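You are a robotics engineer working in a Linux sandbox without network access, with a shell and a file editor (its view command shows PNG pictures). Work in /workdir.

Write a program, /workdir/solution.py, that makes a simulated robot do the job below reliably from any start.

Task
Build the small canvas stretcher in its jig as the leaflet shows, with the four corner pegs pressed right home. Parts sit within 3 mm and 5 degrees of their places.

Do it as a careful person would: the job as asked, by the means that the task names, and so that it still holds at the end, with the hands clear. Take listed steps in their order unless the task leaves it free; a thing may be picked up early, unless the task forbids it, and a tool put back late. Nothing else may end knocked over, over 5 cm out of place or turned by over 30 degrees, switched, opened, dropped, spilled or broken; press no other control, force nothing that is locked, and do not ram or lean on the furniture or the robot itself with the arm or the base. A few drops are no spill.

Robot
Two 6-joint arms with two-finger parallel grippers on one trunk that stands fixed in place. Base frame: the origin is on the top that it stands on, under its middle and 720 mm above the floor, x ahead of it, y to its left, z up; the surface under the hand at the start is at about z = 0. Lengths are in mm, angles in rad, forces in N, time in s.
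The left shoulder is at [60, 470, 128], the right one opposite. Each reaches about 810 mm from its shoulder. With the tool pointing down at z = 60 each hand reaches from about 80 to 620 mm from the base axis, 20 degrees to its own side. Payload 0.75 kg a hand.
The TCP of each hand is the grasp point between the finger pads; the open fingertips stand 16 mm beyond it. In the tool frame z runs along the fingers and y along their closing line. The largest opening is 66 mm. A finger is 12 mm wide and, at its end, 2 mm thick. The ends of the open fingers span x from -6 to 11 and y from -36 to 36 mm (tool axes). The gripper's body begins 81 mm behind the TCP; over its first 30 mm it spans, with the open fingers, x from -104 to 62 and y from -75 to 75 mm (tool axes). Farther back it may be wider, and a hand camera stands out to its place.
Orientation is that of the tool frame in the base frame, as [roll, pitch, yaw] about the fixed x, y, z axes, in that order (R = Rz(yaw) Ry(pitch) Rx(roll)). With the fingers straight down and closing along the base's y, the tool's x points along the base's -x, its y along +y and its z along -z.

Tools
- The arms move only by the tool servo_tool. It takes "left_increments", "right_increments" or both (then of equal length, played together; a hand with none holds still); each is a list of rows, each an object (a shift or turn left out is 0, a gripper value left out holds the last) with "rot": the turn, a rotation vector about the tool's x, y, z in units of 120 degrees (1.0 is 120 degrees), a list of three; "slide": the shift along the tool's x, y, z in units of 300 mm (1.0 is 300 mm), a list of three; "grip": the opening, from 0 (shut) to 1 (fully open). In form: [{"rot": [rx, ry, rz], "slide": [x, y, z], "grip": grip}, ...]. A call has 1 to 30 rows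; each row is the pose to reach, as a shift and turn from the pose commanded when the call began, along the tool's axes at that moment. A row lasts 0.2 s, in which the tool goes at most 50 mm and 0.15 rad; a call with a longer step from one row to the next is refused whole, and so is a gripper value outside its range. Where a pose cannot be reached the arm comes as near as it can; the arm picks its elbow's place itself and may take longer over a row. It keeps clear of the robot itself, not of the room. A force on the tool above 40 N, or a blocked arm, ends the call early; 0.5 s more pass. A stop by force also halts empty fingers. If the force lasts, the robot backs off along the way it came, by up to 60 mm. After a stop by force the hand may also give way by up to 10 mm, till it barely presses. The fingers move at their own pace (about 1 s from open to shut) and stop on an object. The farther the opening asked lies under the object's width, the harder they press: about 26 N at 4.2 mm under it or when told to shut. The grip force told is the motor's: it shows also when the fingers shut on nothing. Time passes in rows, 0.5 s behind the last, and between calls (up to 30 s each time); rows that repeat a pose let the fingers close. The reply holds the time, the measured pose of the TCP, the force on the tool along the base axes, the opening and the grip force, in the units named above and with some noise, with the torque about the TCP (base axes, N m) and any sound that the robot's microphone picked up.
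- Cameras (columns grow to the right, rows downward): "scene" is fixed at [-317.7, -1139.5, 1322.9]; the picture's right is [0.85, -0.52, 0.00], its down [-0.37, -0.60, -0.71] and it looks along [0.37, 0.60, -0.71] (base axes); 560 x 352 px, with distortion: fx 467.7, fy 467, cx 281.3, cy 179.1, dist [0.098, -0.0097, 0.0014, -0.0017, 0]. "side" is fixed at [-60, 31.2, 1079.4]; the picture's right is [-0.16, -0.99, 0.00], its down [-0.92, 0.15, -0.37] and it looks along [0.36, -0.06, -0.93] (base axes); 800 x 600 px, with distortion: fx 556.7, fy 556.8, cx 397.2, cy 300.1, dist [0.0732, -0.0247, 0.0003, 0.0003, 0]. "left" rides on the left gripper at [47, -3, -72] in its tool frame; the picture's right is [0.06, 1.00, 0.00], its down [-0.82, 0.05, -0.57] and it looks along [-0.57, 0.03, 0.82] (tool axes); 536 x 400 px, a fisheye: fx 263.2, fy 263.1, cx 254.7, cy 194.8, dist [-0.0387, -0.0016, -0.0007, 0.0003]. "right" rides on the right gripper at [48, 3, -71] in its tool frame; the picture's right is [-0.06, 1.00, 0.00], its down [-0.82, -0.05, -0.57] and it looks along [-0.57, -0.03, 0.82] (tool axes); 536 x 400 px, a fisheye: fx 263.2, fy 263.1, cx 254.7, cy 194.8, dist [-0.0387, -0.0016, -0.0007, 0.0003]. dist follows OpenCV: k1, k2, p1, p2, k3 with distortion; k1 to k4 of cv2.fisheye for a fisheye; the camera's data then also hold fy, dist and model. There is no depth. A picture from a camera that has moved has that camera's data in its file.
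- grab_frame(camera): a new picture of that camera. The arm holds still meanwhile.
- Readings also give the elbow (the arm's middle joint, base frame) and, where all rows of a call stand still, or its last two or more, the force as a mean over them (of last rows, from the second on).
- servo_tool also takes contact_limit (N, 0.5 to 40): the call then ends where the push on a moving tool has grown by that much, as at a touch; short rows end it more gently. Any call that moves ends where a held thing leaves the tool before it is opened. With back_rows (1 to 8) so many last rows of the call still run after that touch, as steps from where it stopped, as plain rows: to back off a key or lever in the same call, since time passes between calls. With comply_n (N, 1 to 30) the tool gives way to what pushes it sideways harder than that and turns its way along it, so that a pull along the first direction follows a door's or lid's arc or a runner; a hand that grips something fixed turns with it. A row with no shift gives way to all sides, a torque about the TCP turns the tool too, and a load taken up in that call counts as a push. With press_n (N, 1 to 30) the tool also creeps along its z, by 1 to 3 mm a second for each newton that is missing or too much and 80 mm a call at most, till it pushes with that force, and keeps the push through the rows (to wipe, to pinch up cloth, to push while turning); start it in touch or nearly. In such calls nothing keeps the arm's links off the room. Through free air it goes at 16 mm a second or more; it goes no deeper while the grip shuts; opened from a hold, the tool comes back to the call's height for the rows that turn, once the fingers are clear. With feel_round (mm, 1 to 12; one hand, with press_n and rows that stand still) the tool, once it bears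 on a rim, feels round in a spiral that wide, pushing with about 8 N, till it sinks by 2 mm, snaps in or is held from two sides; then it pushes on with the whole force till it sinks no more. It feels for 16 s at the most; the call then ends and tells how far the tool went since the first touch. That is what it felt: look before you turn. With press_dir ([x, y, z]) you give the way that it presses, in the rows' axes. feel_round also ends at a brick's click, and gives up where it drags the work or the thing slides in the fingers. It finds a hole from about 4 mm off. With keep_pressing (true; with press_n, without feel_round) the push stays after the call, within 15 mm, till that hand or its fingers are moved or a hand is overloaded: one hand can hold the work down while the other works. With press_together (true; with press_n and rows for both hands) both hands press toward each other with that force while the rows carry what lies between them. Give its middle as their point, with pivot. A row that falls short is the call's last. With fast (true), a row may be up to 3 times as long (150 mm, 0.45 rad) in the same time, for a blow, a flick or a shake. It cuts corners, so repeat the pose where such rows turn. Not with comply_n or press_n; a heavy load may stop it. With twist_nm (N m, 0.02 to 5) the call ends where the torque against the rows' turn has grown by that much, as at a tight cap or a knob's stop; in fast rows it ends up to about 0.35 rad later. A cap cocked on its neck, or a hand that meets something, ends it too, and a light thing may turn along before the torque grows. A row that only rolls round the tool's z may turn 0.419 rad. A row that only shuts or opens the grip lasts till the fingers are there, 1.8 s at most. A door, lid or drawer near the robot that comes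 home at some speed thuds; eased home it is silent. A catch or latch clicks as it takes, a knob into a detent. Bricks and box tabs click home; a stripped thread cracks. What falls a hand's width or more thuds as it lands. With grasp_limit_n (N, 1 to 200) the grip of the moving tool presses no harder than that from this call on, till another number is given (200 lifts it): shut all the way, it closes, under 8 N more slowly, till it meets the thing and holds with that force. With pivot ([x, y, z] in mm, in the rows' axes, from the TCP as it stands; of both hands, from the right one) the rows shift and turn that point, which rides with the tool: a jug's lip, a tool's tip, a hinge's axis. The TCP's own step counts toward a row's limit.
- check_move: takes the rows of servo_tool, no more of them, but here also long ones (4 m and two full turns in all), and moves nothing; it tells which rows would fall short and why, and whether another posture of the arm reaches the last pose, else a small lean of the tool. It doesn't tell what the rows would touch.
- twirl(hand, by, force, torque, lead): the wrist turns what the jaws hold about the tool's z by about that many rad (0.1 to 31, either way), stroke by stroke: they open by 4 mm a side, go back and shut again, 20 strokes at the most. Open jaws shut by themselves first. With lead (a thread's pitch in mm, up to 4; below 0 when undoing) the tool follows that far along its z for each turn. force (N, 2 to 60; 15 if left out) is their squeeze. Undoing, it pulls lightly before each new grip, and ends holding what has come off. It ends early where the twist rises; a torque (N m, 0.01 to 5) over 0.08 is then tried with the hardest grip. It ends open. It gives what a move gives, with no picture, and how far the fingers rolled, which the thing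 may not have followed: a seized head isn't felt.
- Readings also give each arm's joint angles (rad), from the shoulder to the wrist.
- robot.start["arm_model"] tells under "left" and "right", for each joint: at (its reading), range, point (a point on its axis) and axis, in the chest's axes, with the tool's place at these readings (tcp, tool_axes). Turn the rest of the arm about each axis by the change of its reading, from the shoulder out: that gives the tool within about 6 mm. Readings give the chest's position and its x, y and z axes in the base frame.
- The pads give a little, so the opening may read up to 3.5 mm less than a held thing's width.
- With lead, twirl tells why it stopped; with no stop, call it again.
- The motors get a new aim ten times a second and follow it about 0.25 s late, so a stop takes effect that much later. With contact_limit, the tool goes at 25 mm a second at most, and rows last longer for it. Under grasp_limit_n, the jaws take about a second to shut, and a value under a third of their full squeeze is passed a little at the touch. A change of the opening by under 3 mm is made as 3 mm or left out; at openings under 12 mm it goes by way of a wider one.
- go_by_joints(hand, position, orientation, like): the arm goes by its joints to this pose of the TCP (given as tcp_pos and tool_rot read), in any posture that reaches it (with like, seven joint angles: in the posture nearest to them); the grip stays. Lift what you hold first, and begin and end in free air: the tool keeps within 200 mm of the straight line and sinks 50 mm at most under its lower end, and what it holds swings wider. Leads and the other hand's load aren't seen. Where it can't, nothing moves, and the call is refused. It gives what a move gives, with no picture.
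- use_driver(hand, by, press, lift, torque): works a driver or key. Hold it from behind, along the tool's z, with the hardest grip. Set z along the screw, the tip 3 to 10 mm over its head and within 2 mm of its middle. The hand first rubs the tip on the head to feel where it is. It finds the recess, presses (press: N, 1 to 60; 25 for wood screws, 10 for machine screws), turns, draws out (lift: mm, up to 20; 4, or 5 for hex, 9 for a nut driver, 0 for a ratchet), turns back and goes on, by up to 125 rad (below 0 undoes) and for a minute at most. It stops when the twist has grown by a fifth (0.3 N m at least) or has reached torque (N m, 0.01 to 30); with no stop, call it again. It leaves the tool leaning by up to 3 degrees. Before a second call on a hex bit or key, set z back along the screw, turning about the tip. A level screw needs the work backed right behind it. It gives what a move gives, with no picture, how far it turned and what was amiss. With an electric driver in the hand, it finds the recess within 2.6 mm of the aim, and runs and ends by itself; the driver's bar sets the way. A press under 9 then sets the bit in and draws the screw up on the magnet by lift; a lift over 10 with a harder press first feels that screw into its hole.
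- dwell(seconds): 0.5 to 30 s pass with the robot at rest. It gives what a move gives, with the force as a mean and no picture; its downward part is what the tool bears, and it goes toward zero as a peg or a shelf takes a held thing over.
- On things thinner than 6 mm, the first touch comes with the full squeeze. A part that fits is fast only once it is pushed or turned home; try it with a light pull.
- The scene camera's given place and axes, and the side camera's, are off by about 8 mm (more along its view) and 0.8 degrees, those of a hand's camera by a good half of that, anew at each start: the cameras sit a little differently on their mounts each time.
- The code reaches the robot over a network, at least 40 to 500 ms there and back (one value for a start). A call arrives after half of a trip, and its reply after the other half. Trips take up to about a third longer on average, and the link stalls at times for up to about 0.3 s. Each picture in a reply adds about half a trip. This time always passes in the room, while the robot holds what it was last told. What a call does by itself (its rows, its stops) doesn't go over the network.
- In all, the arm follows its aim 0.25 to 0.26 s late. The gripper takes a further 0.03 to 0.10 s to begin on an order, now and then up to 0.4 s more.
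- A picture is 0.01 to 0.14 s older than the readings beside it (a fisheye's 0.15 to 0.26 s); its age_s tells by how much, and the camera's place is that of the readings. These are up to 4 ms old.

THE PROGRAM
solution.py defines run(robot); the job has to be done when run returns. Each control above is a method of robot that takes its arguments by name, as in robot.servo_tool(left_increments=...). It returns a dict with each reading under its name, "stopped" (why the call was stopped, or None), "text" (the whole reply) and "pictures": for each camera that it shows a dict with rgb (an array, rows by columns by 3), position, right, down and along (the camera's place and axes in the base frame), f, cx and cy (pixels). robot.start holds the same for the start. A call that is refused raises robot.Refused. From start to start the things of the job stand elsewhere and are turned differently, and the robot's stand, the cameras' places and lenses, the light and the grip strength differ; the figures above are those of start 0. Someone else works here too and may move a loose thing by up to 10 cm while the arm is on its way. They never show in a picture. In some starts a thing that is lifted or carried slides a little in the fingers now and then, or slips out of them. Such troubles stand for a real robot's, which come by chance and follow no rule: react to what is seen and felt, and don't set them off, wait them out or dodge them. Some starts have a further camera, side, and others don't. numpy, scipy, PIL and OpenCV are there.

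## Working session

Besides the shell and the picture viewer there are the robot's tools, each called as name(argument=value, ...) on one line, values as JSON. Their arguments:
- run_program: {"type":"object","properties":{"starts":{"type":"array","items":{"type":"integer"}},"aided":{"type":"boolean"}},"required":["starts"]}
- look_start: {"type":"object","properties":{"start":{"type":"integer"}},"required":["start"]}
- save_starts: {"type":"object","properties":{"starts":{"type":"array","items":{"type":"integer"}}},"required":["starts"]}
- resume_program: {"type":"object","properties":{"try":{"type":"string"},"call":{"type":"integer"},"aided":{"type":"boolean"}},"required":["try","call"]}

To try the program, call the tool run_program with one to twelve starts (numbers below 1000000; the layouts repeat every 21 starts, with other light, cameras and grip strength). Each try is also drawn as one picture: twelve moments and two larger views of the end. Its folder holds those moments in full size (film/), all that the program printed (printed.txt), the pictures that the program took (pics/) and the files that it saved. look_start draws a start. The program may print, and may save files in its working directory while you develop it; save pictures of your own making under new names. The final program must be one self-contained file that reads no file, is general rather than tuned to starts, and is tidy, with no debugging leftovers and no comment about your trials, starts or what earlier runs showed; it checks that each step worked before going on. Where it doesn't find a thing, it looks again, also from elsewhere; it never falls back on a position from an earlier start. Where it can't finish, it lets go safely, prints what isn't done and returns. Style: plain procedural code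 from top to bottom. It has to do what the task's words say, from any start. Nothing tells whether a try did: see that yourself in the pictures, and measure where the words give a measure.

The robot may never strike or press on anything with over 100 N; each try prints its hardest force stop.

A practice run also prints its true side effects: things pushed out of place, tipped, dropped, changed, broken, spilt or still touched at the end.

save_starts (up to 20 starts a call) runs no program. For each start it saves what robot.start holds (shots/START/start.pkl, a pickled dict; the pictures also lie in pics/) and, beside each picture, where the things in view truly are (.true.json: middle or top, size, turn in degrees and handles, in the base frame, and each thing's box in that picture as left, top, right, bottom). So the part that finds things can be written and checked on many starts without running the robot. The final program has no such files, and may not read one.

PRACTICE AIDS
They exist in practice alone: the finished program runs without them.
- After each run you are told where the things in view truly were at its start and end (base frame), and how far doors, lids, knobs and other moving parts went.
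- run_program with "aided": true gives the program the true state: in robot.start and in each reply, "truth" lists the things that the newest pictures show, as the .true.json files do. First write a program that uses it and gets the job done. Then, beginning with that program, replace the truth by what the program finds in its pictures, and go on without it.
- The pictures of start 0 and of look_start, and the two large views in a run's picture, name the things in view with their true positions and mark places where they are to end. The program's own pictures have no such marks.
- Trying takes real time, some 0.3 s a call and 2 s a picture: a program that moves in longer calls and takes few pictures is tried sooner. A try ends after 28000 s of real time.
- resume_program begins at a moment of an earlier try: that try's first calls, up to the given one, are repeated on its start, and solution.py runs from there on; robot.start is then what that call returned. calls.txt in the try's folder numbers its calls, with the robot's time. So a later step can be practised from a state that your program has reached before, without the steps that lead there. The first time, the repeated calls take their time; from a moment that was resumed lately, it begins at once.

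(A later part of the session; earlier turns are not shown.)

```bash
cd /workdir && ls && wc -l src/*.py && cat mk.sh && cat devhead.py && cat x2.py
```

```text
an3.py
ba.py
ba2.py
cal.py
dev.py
devhead.py
e2.py
e3.py
e4.py
fing.py
fing2.py
k2.py
kfit.py
kin.py
mk.sh
mont.py
pics
rect.py
runs
shots
solution.py
src
start0
t1.py
t2.py
t3.py
w
x1.py
x2.py
   61 src/a_geom.py
   68 src/b_shapes.py
  149 src/c_edges.py
  160 src/d_arm.py
  176 src/e_fit.py
  207 src/f_find.py
  194 src/g_plan.py
  153 src/h_look.py
   39 src/i_pick.py
 1207 total
#!/bin/bash
cat src/*.py devhead.py "$@" > solution.py; python3 -m pyflakes solution.py 2>/dev/null | grep -v "imported but"; python3 -c "import ast;ast.parse(open('solution.py').read())"
import pickle,time,sys,base64,traceback
np.set_printoptions(linewidth=250,suppress=True,precision=2)
D6=np.array([1,1,1,57.3,57.3,57.3]); DEV=dict(n=0,t=0,calls=0,f=None)
def LOG(*a,view=None):
    if DEV['f'] is None: DEV['f']=open('log.txt','w')
    tag=''
    if view is not None:
        DEV['n']+=1; tag=' #%d'%DEV['n']; s=2
        m=cv2.resize(view['rgb'][...,::-1].astype(np.uint8),None,fx=s,fy=s,interpolation=cv2.INTER_CUBIC); E=view.get('fit')
        for p,ok in zip(E['pixel'],E['fitting']) if E else (): cv2.circle(m,tuple(np.round((p+0.5)*s-0.5).astype(int).tolist()),1,(0,255,0) if ok else (0,0,255),-1)
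        cv2.imwrite('v%03d.jpg'%DEV['n'],m,[cv2.IMWRITE_JPEG_QUALITY,88])
    DEV['f'].write('%d %.0f '%(DEV['calls'],DEV['t'])+' '.join(('%.2f'%x if isinstance(x,float) else str(x)) for x in a).replace('array','').replace('np.float64','')+tag+'\n'); DEV['f'].flush()
class Spy:
    def __init__(s,r): s.r=r; s.start=r.start; s.Refused=r.Refused
    def __getattr__(s,n):
        def f(**k):
            DEV['calls']+=1; r=getattr(s.r,n)(**k); DEV['t']=r.get('time_s',DEV['t']); DEV['last']=r
            if r.get('stopped'): LOG('STOPPED',n,r['stopped'])
            for key in r:
                if 'sound' in key and r[key]: LOG('SOUND',r[key])
            return r
        return f
def SAVE(scene,name): pickle.dump((DEV['calls'],scene),open(name+'.pkl','wb')); LOG('SAVED',name)
ENTRY=dict(long=17.5,short=17.5,cross=18,peg=18,brace=16)
def off(arm,goal): return step_of(inverse(goal)@tool_now(arm)@arm['grip'])*D6
def align(robot,scene,arm,thing,goal,entry):
    T=raised(goal,entry+16)@inverse(arm['grip'])
    travel(robot,scene,arm,raised(T,28)); go_straight(robot,arm,T); settle(robot,arm,joints_for(arm['hand'],T),np.inf)
    observe(robot,scene,arm,thing,grip_spread(arm,1),(12,8,5,3,2)); LOG('grip',step_of(arm['grip'])[:3],'off',off(arm,goal))
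    for k in range(2):
        T=raised(goal,entry-0.5)@inverse(arm['grip']); q=joints_for(arm['hand'],T)
        rad=np.linalg.norm(T[:2,3]-SHOULDER[arm['hand']][:2]); qh=q-np.eye(6)[1]*5.5/rad
        follow(robot,arm,[qh],0.2); settle(robot,arm,qh,0.4,4); LOG('settled',(joints_now(arm)-qh)*1000,arm['sag']*1000)
        observe(robot,scene,arm,thing,grip_spread(arm,0.5),(4,3,2)); LOG('grip',step_of(arm['grip'])[:3],'off',off(arm,goal))
    return q,rad
def run(robot):
    robot=Spy(robot); scene=set_up(robot); SAVE(scene,'s0'); jig=scene['things'][0]
    for kind in ('long','long','short','short','cross'):
        slots=[jig['pose']@p for p in places_in_jig(kind)]
        slots=[s for s in slots if all(np.linalg.norm(t['pose'][:3,3]-s[:3,3])>5 for t in scene['things'] if t['kind']==kind)]
        move=min([m for t in scene['things'] if t['kind']==kind and not t.get('seated') for m in itertools.islice(plan_moves(scene,t,[(0,s) for s in slots],scene['arms'],obstacles(scene,t)),1)],key=lambda m:m['cost'])
        arm,thing,goal=move['arm'],move['thing'],move['goal']; LOG('MOVE',kind,arm['hand'],goal[:3,3])
        pick(robot,scene,move)
        q,rad=align(robot,scene,arm,thing,goal,ENTRY[kind]); SAVE(scene,'a%d'%DEV['calls'])
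        e1=np.eye(6)[1]; a0=arm['aim'].copy()
        play(robot,arm,[a0+e1*(DEAD_BAND[1]+d/rad) for d in (0,2,4,6,8,10,10,10)]); LOG('poke',off(arm,goal),arm['force'])
        for k in range(4):
            z=off(arm,goal)[2]
            if z<1.5: break
            zt=max(z-7,-4); qt=joints_for(arm['hand'],raised(goal,zt)@inverse(arm['grip']))
            base=aim_for(arm,qt)+e1*DEAD_BAND[1]*0.6; amp=1.2+0.3*k
            play(robot,arm,[base+DEAD_BAND*amp*np.array([np.sin(t*1.1),0,np.cos(t*1.1),np.sin(t*1.1),np.cos(t*1.1),np.sin(t*1.7)]) for t in range(18)]+[base,base]); LOG('wiggle',zt,off(arm,goal),arm['force'])
        observe(robot,scene,arm,thing,grip_spread(arm,1),(8,5,3,2)); LOG('final',off(arm,goal))
        play(robot,arm,[arm['read']-arm['sag']]); set_fingers(robot,arm,move['leaving']); arm['load']=None; thing['pose']=goal; thing['seated']=True
        go_straight(robot,arm,raised(tool_now(arm),55)); set_fingers(robot,arm,66)
        observe(robot,scene,arm,thing,np.diag([2,2,2,.02,.02,.02])**2,(8,5,3,2)); LOG('RESULT',step_of(inverse(goal)@thing['pose'])*D6); thing['pose']=goal
    park(robot,scene,arm); SAVE(scene,'bars')
```

```bash
cd /workdir && cat src/a_geom.py src/b_shapes.py src/c_edges.py
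```

```text
import itertools

import cv2
import numpy as np
from scipy.linalg import block_diag
from scipy.optimize import least_squares
from scipy.spatial.transform import Rotation

HANDS = ("left", "right")
UP = np.array([0.0, 0.0, 1.0])
DEG = np.pi / 180


# ---------------------------------------------------------------- poses (4 x 4, mm)

def pose(place=(0, 0, 0), axes=None):
    T = np.eye(4)
    T[:3, 3] = place
    if axes is not None:
        T[:3, :3] = axes
    return T


def turn(vector):
    return cv2.Rodrigues(np.array(vector, float))[0]


def turn_of(axes):
    return Rotation.from_matrix(axes).as_rotvec()


def flat(x, y, z=0.0, yaw=0.0):
    return pose((x, y, z), turn((0, 0, yaw)))


def yaw_of(T):
    return np.arctan2(T[1, 0], T[0, 0])


def wrap(angle, period=2 * np.pi):
    return (angle + period / 2) % period - period / 2


def inverse(T):
    return pose(-T[:3, :3].T @ T[:3, 3], T[:3, :3].T)


def carry(T, points):
    return np.asarray(points, float) @ T[:3, :3].T + T[:3, 3]


def nudge(step):
    return pose(step[:3], turn(step[3:]))


def step_of(T):
    return np.r_[T[:3, 3], turn_of(T[:3, :3])]


def unit(v):
    return v / np.maximum(np.linalg.norm(v, axis=-1, keepdims=True), 1e-9)


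# ---------------------------------------------------------------- shapes of the kit and the fingers

TABLE, PLATE, WOOD, WALNUT, BORE, CHERRY, PEG = range(7)
# Rough shade and hue (log of brightness, log of red over blue) of each paint on an upward and on a sideways face.
TINT = np.array([[(0, 0), (0, 0)], [(0, -0.6), (-1.0, -0.4)], [(1.1, 1.0), (0.2, 1.4)], [(-0.3, 0.9), (-1.3, 1.0)],
                 [(-1.6, 1.1), (-1.6, 1.1)], [(0.6, 1.4), (-0.2, 1.7)], [(-0.4, 1.0), (-0.5, 1.0)]])


def box(x0, x1, y0, y1, z0, z1, paint):
    (x0, x1), (y0, y1) = sorted((x0, x1)), sorted((y0, y1))
    return [(x0, y0), (x1, y0), (x1, y1), (x0, y1)], z0, z1, paint


def make_shape(prisms=(), rods=(), bores=()):
    """Upright prisms, upright rods (x, y, radius, z0, z1, paint) and the mouths of bores (x, y, radius, z)."""
    solids, points, tangents = [], [], []
    ring = np.arange(24) * np.pi / 12
    ring = np.c_[np.cos(ring), np.sin(ring)]
    rounds = [((x, y) + r * ring[::2], z0, z1, paint) for x, y, r, z0, z1, paint in rods]
    for number, (corners, z0, z1, paint) in enumerate(list(prisms) + rounds):
        corners = np.array(corners, float)
        ahead = np.roll(corners, -1, 0)
        out = unit(ahead - corners) @ [[0, -1], [1, 0]]
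        normals = np.r_[np.c_[out, 0 * out[:, 0]], [UP, -UP]]
        offsets = np.r_[(out * corners).sum(1), z1, -z0]
        faces = np.round(normals @ (310, 73, 17) + offsets * 7.3) * 8 + paint
        if number >= len(prisms):
            faces[:-2] = faces[0]
        middle = np.r_[corners.mean(0), (z0 + z1) / 2]
        radius = np.hypot(np.linalg.norm(corners - middle[:2], axis=1).max(), (z1 - z0) / 2)
        solids.append((normals, offsets, faces, paint, middle, radius))
        for a, b in zip(corners, ahead) if number < len(prisms) else ():
            for start, end in (((*a, z0), (*b, z0)), ((*a, z1), (*b, z1)), ((*a, z0), (*a, z1))):
                along = np.subtract(end, start)
                count = max(2, round(np.linalg.norm(along) / 2.5))
                points.append(start + np.outer((np.arange(count) + 0.5) / count, along))
                tangents.append(np.tile(unit(along), (count, 1)))
    for x, y, r, z in [(x, y, r, z) for x, y, r, z0, z1, _ in rods for z in (z0, z1)] + list(bores):
        points.append(np.c_[(x, y) + r * ring, np.full(len(ring), z)])
        tangents.append(np.c_[-ring[:, 1], ring[:, 0], np.zeros(len(ring))])
    return dict(solids=solids, prisms=list(prisms) + rounds, rods=list(rods), bores=list(bores),
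                points=np.concatenate(points), tangents=np.concatenate(tangents))


def make_kit():
    """The jig and the parts, each in its own axes: x along it, z up from its foot (a peg: along z, from its middle)."""
    ends, corners = (-1, 1), [(a, b) for a in (-1, 1) for b in (-1, 1)]
    jig = [box(-137.5, 137.5, -167.5, 167.5, 0, 12, PLATE)]
    for a, b in corners:
        jig += [box(a * 120.5, a * 133.7, b * 116, b * 163.7, 12, 29.5, WALNUT),
                box(a * 86, a * 120.5, b * 150.5, b * 163.7, 12, 29.5, WALNUT),
                box(a * 77.2, a * 89.4, b * 85, b * 111.7, 12, 22, WALNUT)]
    return dict(
        jig=make_shape(jig),
        long=make_shape([box(-150, 150, -15, 15, 0, 9, WOOD)] + [box(a * 15.4, a * 119.5, -15, 15, 9, 18, WOOD) for a in ends],
                        [(a * 75, 0, 3.9, 18, 34, WOOD) for a in ends], [(a * 135, 0, 5.4, 9) for a in ends]),
        short=make_shape([box(-120, 120, -15, 15, 9, 18, WOOD), box(-89.5, 89.5, -15, 15, 0, 9, WOOD)],
                         [(a * 45, 0, 3.9, 18, 34, WOOD) for a in ends], [(a * 105, 0, 5.4, 18) for a in ends]),
        cross=make_shape([box(-120, 120, -15, 15, 9, 18, CHERRY), box(-89.5, 89.5, -15, 15, 0, 9, CHERRY)]),
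        brace=make_shape([([(-75.6, -12), (75.6, -12), (51.6, 12), (-51.6, 12)], 0, 12, WOOD)], [],
                         [(a * 42.43, 0, 4.4, 12) for a in ends]),
        block=make_shape([box(-75, 75, -18, 18, 0, 18, WOOD)], [], [(x, 0, 5.6, 18) for x in (-60, -20, 20, 60)]),
        peg=make_shape([], [(0, 0, 5, -18, 18, PEG)]))


KIT = make_kit()


# ---------------------------------------------------------------- pictures

def to_pixels(lens, points):
    fx, fy, cx, cy, k = lens
    r = np.maximum(np.hypot(points[..., 0], points[..., 1]), 1e-9)
    angle = np.arctan2(r, points[..., 2])
    scale = angle * np.polyval([k[3], k[2], k[1], k[0], 1], angle ** 2) / r
    return np.stack([fx * points[..., 0] * scale + cx, fy * points[..., 1] * scale + cy], -1)


def to_rays(lens, pixels):
    fx, fy, cx, cy, k = lens
    x, y = (pixels[..., 0] - cx) / fx, (pixels[..., 1] - cy) / fy
    angle = r = np.maximum(np.hypot(x, y), 1e-9)
    for _ in range(5):
        angle = r / np.polyval([k[3], k[2], k[1], k[0], 1], angle ** 2)
    return np.stack([x / r * np.sin(angle), y / r * np.sin(angle), np.cos(angle)], -1)


def sample(image, pixels):
    """The image at these pixels (rows by columns by 2)."""
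    return cv2.remap(image, pixels.astype(np.float32), None, cv2.INTER_LINEAR, borderMode=cv2.BORDER_REPLICATE)


def make_view(picture):
    """A hand camera's picture: shade and hue, and behind them brightness and red less blue in linear light."""
    rgb = np.asarray(picture["rgb"], np.float32)
    lens = (picture["f"], picture["fy"], picture["cx"], picture["cy"], list(picture["dist"]))
    light = cv2.GaussianBlur((rgb / 255) ** 2.2, (0, 0), 0.7)
    red, bright, blue = light[..., 0], light @ np.float32([0.3, 0.55, 0.15]), light[..., 2]
    shade, hue = np.log(bright + 0.01), np.log((red + 0.01) / (blue + 0.01))
    return dict(rgb=rgb, lens=lens, shade=shade, hue=hue, tint=np.dstack([shade, hue, bright, red - blue]))


def finger_outline(opening, side):
    """A finger's outline as its hand's camera sees it (tool axes): from the knuckle over the tip to the root."""
    return (np.array([(14.55, 17.6, -20), (7.43, 1.9, 16), (7.43, 0, 16), (-2.43, 0, 16), (-11.15, 2.4, -8),
                      (-21.1, 5.15, -35), (-32, 8.2, -65)]) + (0, opening / 2, 0)) * (1, side, 1)


def mark_room(view, mount, opening):
    """For each pixel, how far it is from the gripper and from the rim of the lens."""
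    rows, columns = view["rgb"].shape[:2]
    free = np.zeros((rows, columns), np.uint8)
    cv2.circle(free, np.int32(view["lens"][2:4]), int(0.98 * view["lens"][0]), 1, -1)
    free[[0, -1]] = free[:, [0, -1]] = 0
    outlines = [np.array([(-17, -150, -60), (-17, 0, -60), (-17, 150, -60), (-17, 150, -120), (-17, -150, -120)])]
    for side in (-1, 1):
        line = finger_outline(opening, side)
        outlines.append(np.r_[line[:1] + [(0, 150 * side, 0), (0, 12 * side, 0)], line, line[-1:] + (0, 150 * side, 0)])
    for line in outlines:
        line = np.concatenate([np.linspace(a, b, 8) for a, b in zip(line, line[1:])])
        cv2.fillPoly(free, [np.int32(np.round(to_pixels(view["lens"], carry(inverse(mount), line))))], 0)
    view["room"] = cv2.distanceTransform(free, cv2.DIST_L2, 3)


def cast(rays, bodies):
    """What camera rays meet first among bodies (shape, pose in the camera): depth, body, face, paint, sideways."""
    depth = np.full(len(rays), 1e5)
    body, face = np.full(len(rays), -1), np.zeros(len(rays))
    paint, sideways = np.full(len(rays), TABLE), np.zeros(len(rays), int)
    for number, (shape, T) in enumerate(bodies):
        eye, ways = -T[:3, :3].T @ T[:3, 3], rays @ T[:3, :3]
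        for normals, offsets, faces, colour, middle, radius in shape["solids"]:
            gap = np.linalg.norm(middle - eye)
            near = np.flatnonzero(ways @ (middle - eye) > (np.sqrt(gap ** 2 - radius ** 2) if gap > radius else -gap))
            if not len(near):
                continue
            slope = ways[near] @ normals.T + 1e-12
            reach = (offsets - normals @ eye) / slope
            entries = np.where(slope < 0, reach, -1e9)
            side, entry = entries.argmax(1), entries.max(1)
            met = (entry > 0) & (entry < np.where(slope > 0, reach, 1e9).min(1)) & (entry < depth[near] - 1e-6)
            near, side = near[met], side[met]
            depth[near], body[near], face[near], paint[near] = entry[met], number, faces[side], colour
            sideways[near] = np.abs(normals[side, 2]) < 0.5
        mine = np.flatnonzero(body == number)
        spots = eye + ways[mine] * depth[mine, None]
        for x, y, r, z in shape["bores"]:
            inside = mine[(np.hypot(spots[:, 0] - x, spots[:, 1] - y) < r) & (np.abs(spots[:, 2] - z) < 0.01)]
            face[inside], paint[inside] = 0.5, BORE
    return depth, body, face, paint, sideways


def edge_points(shape, T):
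    """The shape's edges, with the flanks of its rods as the camera sees them."""
    points, tangents = [shape["points"]], [shape["tangents"]]
    eye = inverse(T)[:3, 3]
    for x, y, r, z0, z1, _ in shape["rods"]:
        gap = np.hypot(eye[0] - x, eye[1] - y)
        heights = np.arange(z0 + 0.75, z1, 1.5)
        for sign in (-1, 1) if gap > 1.5 * r else ():
            angle = np.arctan2(eye[1] - y, eye[0] - x) + sign * np.arccos(r / gap)
            points.append(np.outer(heights, UP) + (x + r * np.cos(angle), y + r * np.sin(angle), 0))
            tangents.append(np.tile(UP, (len(heights), 1)))
    return np.concatenate(points), np.concatenate(tangents)


def clear_edges(view, bodies, wanted, clear=3.0):
    """Points on the wanted bodies' edges that lie in plain sight, with the step in tint to expect across each."""
    lens, found = view["lens"], []
    for number in wanted:
        shape, T = bodies[number]
        points, tangents = edge_points(shape, T)
        seen = carry(T, points)
        pixels = to_pixels(lens, seen)
        along = to_pixels(lens, seen + tangents @ T[:3, :3].T) - pixels
        keep = (sample(view["room"], pixels[None])[0] > 4.5) & (seen[:, 2] > 5) & (np.linalg.norm(along, axis=1) > 0.15)
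        found.append(np.c_[np.full(len(points), number), points, pixels, unit(along) @ [[0, 1], [-1, 0]],
                           np.linalg.norm(seen, axis=1)][keep])
    found = np.concatenate(found)
    pixels, across = found[:, 4:6], found[:, 6:8]
    probes = pixels + across * np.array([-clear, -0.4, 0.4, clear])[:, None, None]
    depth, body, face, paint, sideways = (a.reshape(4, -1) for a in cast(to_rays(lens, probes).reshape(-1, 3), bodies))
    same = (body[1:] == body[:-1]) & (face[1:] == face[:-1])
    own = (body[1:3] == found[:, 0]) & (np.abs(depth[1:3] - found[:, 8]) < 1.5 + 0.015 * found[:, 8])
    contrast = TINT[paint[2], sideways[2]] - TINT[paint[1], sideways[1]]
    keep = same[0] & ~same[1] & same[2] & own.any(0) & (np.abs(contrast).max(1) > 0.3)
    keep = np.flatnonzero(keep)
    cells = np.c_[found[keep, 0], np.floor(pixels[keep] / 2.5)]
    keep = keep[np.unique(cells, axis=0, return_index=True)[1]]
    return dict(body=found[keep, 0].astype(int), point=found[keep, 1:4], pixel=pixels[keep], across=across[keep],
                contrast=contrast[keep], crease=(paint[1] == paint[2])[keep])


def edge_peaks(view, pixels, across, contrast, reach):
    """The three best steps across each edge point: how far off (pixels), and how strong in the way expected."""
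    offsets = np.arange(-2 * np.ceil(reach) - 4, 2 * np.ceil(reach) + 5) / 2
    line = pixels[:, None] + across[:, None] * offsets[:, None]
    aside = (across @ [[0, -1], [1, 0]])[:, None]
    profile = sum(sample(view["tint"], line + k * aside) for k in (-1, 0, 1)) / 3
    steep = np.linalg.norm(profile[:, 3:-1, 2:] - profile[:, 1:-3, 2:], axis=2)
    before, peak, after = steep[:, :-2], steep[:, 1:-1], steep[:, 2:]
    where = offsets[3:-3] + 0.25 * (before - after) / np.minimum(before - 2 * peak + after, -1e-6)
    rise = ((profile[:, 6:, :2] - profile[:, :-6, :2]) * (1, 1.5) * unit(contrast)[:, None]).sum(2)
    strength = np.where((peak > before) & (peak >= after) & (np.abs(where) <= reach), np.maximum(rise, 0), 0)
    best = np.argsort(-strength, axis=1)[:, :3]
    return np.take_along_axis(where, best, 1), np.take_along_axis(strength, best, 1)


def edge_slopes(lens, T, points, across):
    """Pixels of a body's points, and how they move across their edges with a small step of that body."""
    seen = carry(T, points)
    pixels = to_pixels(lens, seen)
    push = np.stack([((to_pixels(lens, seen + 0.01 * axis) - pixels) * across).sum(1) / 0.01
                     for axis in T[:3, :3].T], 1)
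    return pixels, np.c_[push, np.cross(points, push)]
```

```bash
cd /workdir && cat src/d_arm.py src/e_fit.py
```

```text
# ---------------------------------------------------------------- arms

SHOULDER = {"left": np.array([60.0, 470, 128]), "right": np.array([60.0, -470, 128])}
UPPER_ARM, FOREARM, HAND = np.array([59.55, 0, 300]), 300.0, 199.8
JOINT_RANGE = np.array([(-2.2, -1.6, 0.45, -2.6, 0.2, -2.9), (2.2, 1.13, 2.95, 2.6, 2.05, 2.9)])
# How far a joint's aim must lead before it moves, and how far its load pulls it off its aim.
DEAD_BAND = np.array([6.5, 16, 12, 4, 5, 8]) / 1000
SAG = np.array([0, 22, 9, 0, 0, 0]) / 1000
DITHER = [(1.3 - 0.08 * k) * (-1) ** (k // 2) for k in range(10)] + [0, 0]
FULL_OPENING = 66.0
# Standard deviations of a joint reading's steady error, and of its play from picture to picture.
JOINT_ERROR = np.array([2, 2, 2, 4, 2.5, 2.5]) * DEG
JOINT_PLAY = np.array([3, 3, 3, 5, 4, 10]) / 1000


def about_y(angle):
    c, s = np.cos(angle), np.sin(angle)
    return np.array([[c, 0, s], [0, 1, 0], [-s, 0, c]])


def about_z(angle):
    c, s = np.cos(angle), np.sin(angle)
    return np.array([[c, -s, 0], [s, c, 0], [0, 0, 1]])


def downward(heading, lean=0.0):
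    """Tool axes with the camera facing along heading and the fingers leaning that way."""
    return about_z(heading) @ about_y(np.pi - lean)


def tool_pose(hand, q):
    upper = about_z(q[0]) @ about_y(q[1])
    fore = upper @ about_y(q[2])
    axes = fore @ about_z(q[3]) @ about_y(q[4]) @ about_z(q[5])
    return pose(SHOULDER[hand] + upper @ UPPER_ARM + fore[:, 2] * FOREARM + axes[:, 2] * HAND, axes)


def joints_for(hand, T):
    """The joints for a tool pose, elbow up; a straight elbow where it is out of reach."""
    wrist = T[:3, 3] - T[:3, 2] * HAND - SHOULDER[hand]
    upper, crank = np.linalg.norm(UPPER_ARM), np.arctan2(UPPER_ARM[0], UPPER_ARM[2])
    bend = np.arccos(min(1, max(-1, (wrist @ wrist - upper ** 2 - FOREARM ** 2) / (2 * upper * FOREARM))))
    swing = np.arctan2(wrist[1], wrist[0])
    lean = (np.arctan2(np.hypot(wrist[0], wrist[1]), wrist[2]) - crank
            - np.arctan2(FOREARM * np.sin(bend), upper + FOREARM * np.cos(bend)))
    rest = (about_z(swing) @ about_y(lean + bend + crank)).T @ T[:3, :3]
    return np.array([swing, lean, bend + crank, np.arctan2(rest[1, 2], rest[0, 2]), np.arccos(min(1, rest[2, 2])),
                     np.arctan2(rest[2, 1], -rest[2, 0])])


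def joint_slopes(hand, q):
    """The step of the tool, in its own axes, for each radian of each joint."""
    back = inverse(tool_pose(hand, q))
    return np.array([step_of(back @ tool_pose(hand, q + 1e-5 * axis)) for axis in np.eye(6)]).T / 1e-5


def make_arm(robot, hand):
    arm = dict(hand=hand, offset=np.zeros(6), local=np.zeros(6), sag=SAG.copy(), sights=[],
               doubt=np.diag(JOINT_ERROR ** 2), parked=False, load=None)
    take_readings(arm, robot.start)
    picture = robot.grab_frame(camera=hand)["pictures"][hand]
    camera = pose(picture["position"], np.array([picture["right"], picture["down"], picture["along"]]).T)
    arm["mount"] = arm["drawn_mount"] = nudge(step_of(inverse(tool_pose(hand, arm["read"])) @ camera))
    arm["aim"] = arm["read"] - arm["sag"]
    return arm


def take_readings(arm, reply):
    hand = arm["hand"]
    axes = Rotation.from_euler("xyz", reply[hand + "_tool_rot"]).as_matrix()
    arm.update(read=joints_for(hand, pose(reply[hand + "_tcp_pos"], axes)), opening=reply[hand + "_opening"],
               force=np.array(reply[hand + "_ft_force"]), stopped=reply.get("stopped"))


def joints_now(arm):
    """The true joints: the readings with what the pictures have shown of their errors."""
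    return arm["read"] + arm["offset"] + arm["local"]


def tool_now(arm):
    return tool_pose(arm["hand"], joints_now(arm))


def aim_for(arm, q):
    return q - arm["offset"] - arm["local"] - arm["sag"]


def rows_for(arm, aims):
    back = inverse(tool_pose(arm["hand"], arm["aim"]))
    steps = [step_of(back @ tool_pose(arm["hand"], aim)) for aim in aims]
    return [{"slide": (step[:3] / 300).tolist(), "rot": (step[3:] / (120 * DEG)).tolist()} for step in steps]


def stride(hand, a, b):
    """The step between two sets of joints, as a share of what one row may do."""
    step = step_of(inverse(tool_pose(hand, a)) @ tool_pose(hand, b))
    return max(np.linalg.norm(step[:3]) / 48, np.linalg.norm(step[3:]) / 0.143)


def play(robot, arm, aims, opening=None, **options):
    """Give the joints these aims, one a row. False if the robot stopped on the way."""
    aims = np.concatenate([np.linspace(a, b, int(stride(arm["hand"], a, b)) + 2)[1:]
                           for a, b in zip([arm["aim"], *aims], aims)])
    for first in range(0, len(aims), 30):
        rows = rows_for(arm, aims[first:first + 30])
        if opening is not None:
            rows[0]["grip"] = min(1.0, float(opening) / FULL_OPENING)
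        take_readings(arm, robot.servo_tool(**{arm["hand"] + "_increments": rows}, **options))
        arm["aim"] = aims[first:first + 30][-1]
        if arm["stopped"]:
            arm["aim"] = arm["read"] - arm["sag"]
            return False
    return True


def renew_aim(robot, arm):
    """Tell the arm, in free air, to be where it is, so that its aim is known again."""
    arm["aim"] = arm["read"] - arm["sag"]
    T = tool_pose(arm["hand"], arm["aim"])
    angles = Rotation.from_matrix(T[:3, :3]).as_euler("xyz")
    take_readings(arm, robot.go_by_joints(hand=arm["hand"], position=T[:3, 3].tolist(), orientation=angles.tolist()))


def follow(robot, arm, path, pace=0.85, opening=None, **options):
    """Go along a path of true joints, easing in and out, with each aim leading by its dead band."""
    path = np.array([joints_now(arm), *path])
    length = np.cumsum([0] + [stride(arm["hand"], a, b) + 1e-6 for a, b in zip(path, path[1:])])
    count = int(length[-1] / pace) + 3
    speed = np.minimum(np.minimum(np.arange(count) + 1, count - np.arange(count)), 3)
    marks = np.r_[0, np.cumsum(speed)] / speed.sum() * length[-1]
    way = np.array([np.interp(marks, length, joint) for joint in path.T]).T
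    lead = np.clip(np.diff(way, axis=0) * count / 0.004, -1, 1) * DEAD_BAND
    aims = aim_for(arm, way[1:]) + lead
    first, last = aim_for(arm, way[0]) + 0.8 * lead[0], aim_for(arm, way[-1])
    return play(robot, arm, [first, *aims, aims[-1], last], opening, **options)


def straight(arm, start, end):
    """True joints along a straight line of the tool."""
    shift, spin = end[:3, 3] - start[:3, 3], turn_of(end[:3, :3] @ start[:3, :3].T)
    shares = np.linspace(0, 1, int(np.linalg.norm(shift) / 15 + np.linalg.norm(spin) / 0.1) + 2)[1:]
    return [joints_for(arm["hand"], pose(start[:3, 3] + s * shift, turn(s * spin) @ start[:3, :3])) for s in shares]


def settle(robot, arm, q, within, tries=4):
    """Shake the joints free of their friction until the tool rests at these true joints."""
    for attempt in range(tries):
        if not play(robot, arm, [aim_for(arm, q) + share * DEAD_BAND for share in DITHER]):
            return False
        miss = step_of(inverse(tool_pose(arm["hand"], q)) @ tool_now(arm))
        arm["sag"] += (joints_now(arm) - q) * (0.8 if attempt == 0 else 0.5)
        if np.linalg.norm(miss * (1, 1, 0.5, 30, 30, 60)) < within:
            break
    return True


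def set_fingers(robot, arm, opening, **options):
    return play(robot, arm, [arm["aim"]] * 2, opening, **options)


# ---------------------------------------------------------------- fitting shapes to a picture

# Standard deviations of what the joints leave unexplained in a camera's pose.
CAMERA_PLAY = np.array([0.4, 0.4, 0.4, 0.002, 0.002, 0.002])


def finger_edges(lens, mount, opening):
    """Points on both fingers' outlines, their pixels, and the way out of the fingers there."""
    points, tangents = [], []
    for side in (-1, 1):
        line = finger_outline(opening, side)
        for first, count in ((0, 14), (2, 6), (3, 10), (4, 10)):
            along = line[first + 1] - line[first]
            points.append(line[first] + np.outer(np.linspace(0.15, 0.85, count), along))
            tangents.append(np.tile(unit(along) * side, (count, 1)))
    points, tangents = np.concatenate(points), np.concatenate(tangents)
    pixels = to_pixels(lens, carry(inverse(mount), points))
    return points, pixels, unit(to_pixels(lens, carry(inverse(mount), points + tangents)) - pixels) @ [[0, 1], [-1, 0]]


def fit_mount(mount, views):
    """Where the camera sits on its hand, from the outline of the fingers in these views."""
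    shifts = np.stack(np.meshgrid(np.arange(-15, 16), np.arange(-12, 13), np.arange(-24, 25, 2)), -1).reshape(-1, 3)
    score = 0
    for view in views:
        points, _, across = finger_edges(view["lens"], mount, view["opening"])
        pixels = to_pixels(view["lens"], carry(inverse(mount), points[::3] - shifts[:, None]))
        rise = sample(view["shade"], pixels + 2.5 * across[::3]) - sample(view["shade"], pixels - 2.5 * across[::3])
        score = score + np.clip(rise, -0.3, 0.8).mean(1)

    def moved(step):
        return pose(step[:3]) @ mount @ pose(axes=turn(step[3:]))

    def misses(step):
        gaps = [((to_pixels(lens, carry(inverse(moved(step)), points)) - pixels) * across).sum(1) / 0.3
                for lens, points, pixels, across in marks]
        return np.concatenate(gaps + [step / (5, 5, 8, 0.006, 0.006, 0.006)])

    step = np.r_[shifts[score.argmax()], 0.0, 0, 0]
    for reach in (4.0, 2.0):
        marks = []
        for view in views:
            points, pixels, across = finger_edges(view["lens"], moved(step), view["opening"])
            where, strength = edge_peaks(view, pixels, across, np.tile((1.0, 0), (len(points), 1)), reach)
            good = strength[:, 0] > 0.25
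            marks.append((view["lens"], points[good], (pixels + across * where[:, :1])[good], across[good]))
        step = least_squares(misses, step, loss="soft_l1", x_scale="jac").x
    return moved(step)


def camera_spread(arm, read, doubt):
    """The covariance of the camera's pose, in its own axes, for joints with this doubt."""
    q = read + arm["offset"]
    back = inverse(tool_pose(arm["hand"], q) @ arm["mount"])
    slopes = np.array([step_of(back @ tool_pose(arm["hand"], q + 1e-5 * axis) @ arm["mount"]) for axis in np.eye(6)]).T / 1e-5
    return slopes @ (doubt + np.diag(JOINT_PLAY ** 2)) @ slopes.T + np.diag(CAMERA_PLAY ** 2)


def fit_view(view, camera, spread, things, spreads, reaches, held=None):
    """Bring the camera and some of the things onto the picture's edges.

    spreads maps a thing's number to the covariance of its pose, or to None for a landmark; other things only hide
    what is behind them. Thing number held rides with the camera. Gives the camera, the things' poses, for each thing
    its count of edge points and the share of them that fit, and the weight of the landmarks on the camera's pose.
    """
    free = [number for number, own in spreads.items() if own is not None]
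    priors = [camera] + [inverse(camera) @ things[n]["pose"] if n == held else things[n]["pose"] for n in free]
    stiffness = block_diag(*[np.linalg.inv(own) for own in [spread] + [spreads[n] for n in free]])
    state = list(priors)

    def in_camera(number):
        T = state[1 + free.index(number)] if number in free else things[number]["pose"]
        return T if number == held else inverse(state[0]) @ T

    for reach in reaches:
        edges = clear_edges(view, [(KIT[thing["kind"]], in_camera(n)) for n, thing in enumerate(things)], spreads)
        edges = {key: values[~edges["crease"] | (reach <= 4)] for key, values in edges.items()}
        body, across = edges["body"], edges["across"]
        if not len(body):
            return camera, [thing["pose"] for thing in things], {n: (0, 0.0) for n in spreads}, np.zeros((6, 6))
        where, strength = edge_peaks(view, edges["pixel"], across, edges["contrast"], reach)
        sure = (strength > 0.13) * (np.minimum(strength, 0.6) / (np.minimum(strength[:, :1], 0.6) + 1e-6)) ** 1.5
        for sweep in range(5):
            slopes, shift, depth = np.zeros((len(body), len(stiffness))), np.zeros(len(body)), np.ones(len(body))
            for number in set(body):
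                own, T = body == number, in_camera(number)
                seen = carry(T, edges["point"][own])
                pixels, push = edge_slopes(view["lens"], np.eye(4), seen, across[own])
                shift[own], depth[own] = ((pixels - edges["pixel"][own]) * across[own]).sum(1), np.linalg.norm(seen, axis=1)
                if number != held:
                    slopes[own, :6] = -push
                if number in free:
                    first, push = 6 + 6 * free.index(number), push[:, :3] @ T[:3, :3]
                    slopes[own, first:first + 6] = np.c_[push, np.cross(edges["point"][own], push)]
            noise = np.hypot(0.35, 50 / depth)
            gaps = where - shift[:, None]
            trust = sure / (1 + (gaps / np.maximum(noise, reach / 2 / (1 + sweep))[:, None]) ** 2)
            best = trust.argmax(1)[:, None]
            gap = np.take_along_axis(gaps, best, 1)[:, 0]
            weight = np.take_along_axis(trust, best, 1)[:, 0] / noise ** 2 / 6
            drift = np.concatenate([step_of(inverse(prior) @ T) for prior, T in zip(priors, state)])
            steps = np.linalg.solve(slopes.T @ (slopes * weight[:, None]) + stiffness,
                                    slopes.T @ (weight * gap) - stiffness @ drift)
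            state = [T @ nudge(step) for T, step in zip(state, steps.reshape(-1, 6))]
    fitting = ((np.abs(gaps) < 2.2 * noise[:, None]) & (sure > 0.3)).any(1)
    marks = ~np.isin(body, free)
    view["fit"] = dict(edges, fitting=fitting, pixel=edges["pixel"] + across * shift[:, None])
    return (state[0], [state[0] @ in_camera(n) for n in range(len(things))],
            {n: ((body == n).sum(), (fitting & (body == n)).sum() / max(1, (body == n).sum())) for n in spreads},
            slopes[marks, :6].T @ (slopes[marks, :6] * weight[marks, None]))


def note_sight(arm, view, camera, jig, weight):
    """Keep what a picture of the jig says about the arm's joints."""
    spread = np.linalg.inv(weight + np.diag([1e-3] * 3 + [10] * 3)) + camera_spread(arm, view["read"], np.zeros((6, 6)))
    arm["sights"].append((view["read"], inverse(jig) @ camera, np.linalg.cholesky(np.linalg.inv(spread)).T))


def calibrate(arms, jig):
    """The joints' errors and the jig's pose that best explain all sights of it."""
    def misses(x):
        found = [x[3:] / np.tile(JOINT_ERROR, len(arms))]
        for arm, offset in zip(arms, x[3:].reshape(-1, 6)):
            found += [scale @ step_of(inverse(flat(x[0], x[1], 0, x[2]) @ camera)
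                                      @ tool_pose(arm["hand"], read + offset) @ arm["mount"])
                      for read, camera, scale in arm["sights"]]
        return np.concatenate(found)

    start = np.concatenate([[jig[0, 3], jig[1, 3], yaw_of(jig)]] + [arm["offset"] for arm in arms])
    fit = least_squares(misses, start, loss="soft_l1", f_scale=2, x_scale=np.r_[1, 1, np.full(len(start) - 2, 0.003)], ftol=1e-4)
    slopes = fit.jac[:, 3:]
    doubt = np.linalg.inv(slopes.T @ slopes)
    for number, arm in enumerate(arms):
        own = slice(6 * number, 6 * number + 6)
        arm.update(offset=fit.x[3:][own], doubt=doubt[own, own], local=np.zeros(6))
    return flat(fit.x[0], fit.x[1], 0, fit.x[2])


def seen_from_above(view, camera, channel, grid):
    """A channel of the picture at a grid of places, and where these are in plain sight."""
    pixels = to_pixels(view["lens"], carry(inverse(camera), grid))
    return sample(view[channel], pixels), sample(view["room"], pixels) > 2


def place_grid(middle, half, cell, z):
    steps = np.arange(-half, half + cell / 2, cell)
    x, y = np.meshgrid(middle[0] + steps, middle[1] + steps, indexing="ij")
    return np.stack([x, y, np.full(x.shape, float(z))], -1)


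def search_jig(view, camera):
    """The jig's pose and the camera's, from the cold plate and its warm blocks; the camera may be off by degrees."""
    spots, patterns = place_grid((0, 0), 216, 4, 0), []
    for yaw in np.arange(-15, 16, 3) * DEG:
        x, y = np.abs(spots @ about_z(yaw))[..., :2].transpose(2, 0, 1)
        blocks = ((x > 86) & (y > 116) & ((x > 120) | (y > 150))) | ((x > 77) & (x < 90) & (y > 85) & (y < 112))
        plate, near = (x < 137.5) & (y < 167.5), (x < 160) & (y < 190)
        pattern = np.where(plate, np.where(blocks & (x < 134) & (y < 164), 3, -0.3 - 0.7 * ((x > 115) | (y > 145))), near)
        patterns.append((yaw, np.float32(pattern - pattern[near].mean() * near)))
    grid, guesses = place_grid((320, 0), 420, 4, 14), []
    for tilt in [(a * DEG, b * DEG, 0) for a in range(-9, 10, 3) for b in range(-9, 10, 3) if a * a + b * b < 100]:
        tilted = pose(camera[:3, 3], turn(tilt) @ camera[:3, :3])
        hue, clear = seen_from_above(view, tilted, "hue", grid)
        hue = np.float32(np.clip(hue - np.percentile(hue[clear], 8) - 0.3, -0.2, 0.2) * clear)
        for yaw, pattern in patterns:
            score = cv2.matchTemplate(hue, pattern, cv2.TM_CCORR)
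            i, j = np.unravel_index(score.argmax(), score.shape)
            guesses.append((score[i, j], flat(*grid[i + 54, j + 54, :2], 0, yaw), tilted))
    spread = np.diag([15, 15, 15, 0.05, 0.05, 0.05]) ** 2
    for _, jig, tilted in sorted(guesses, key=lambda guess: -guess[0])[:6]:
        fitted, _, shares, weight = fit_view(view, tilted, spread, [dict(kind="jig", pose=jig)], {0: None}, (12, 12, 8, 5, 3, 2))
        if shares[0][0] > 150 and shares[0][1] > 0.72:
            return jig, fitted, weight
    return None
```

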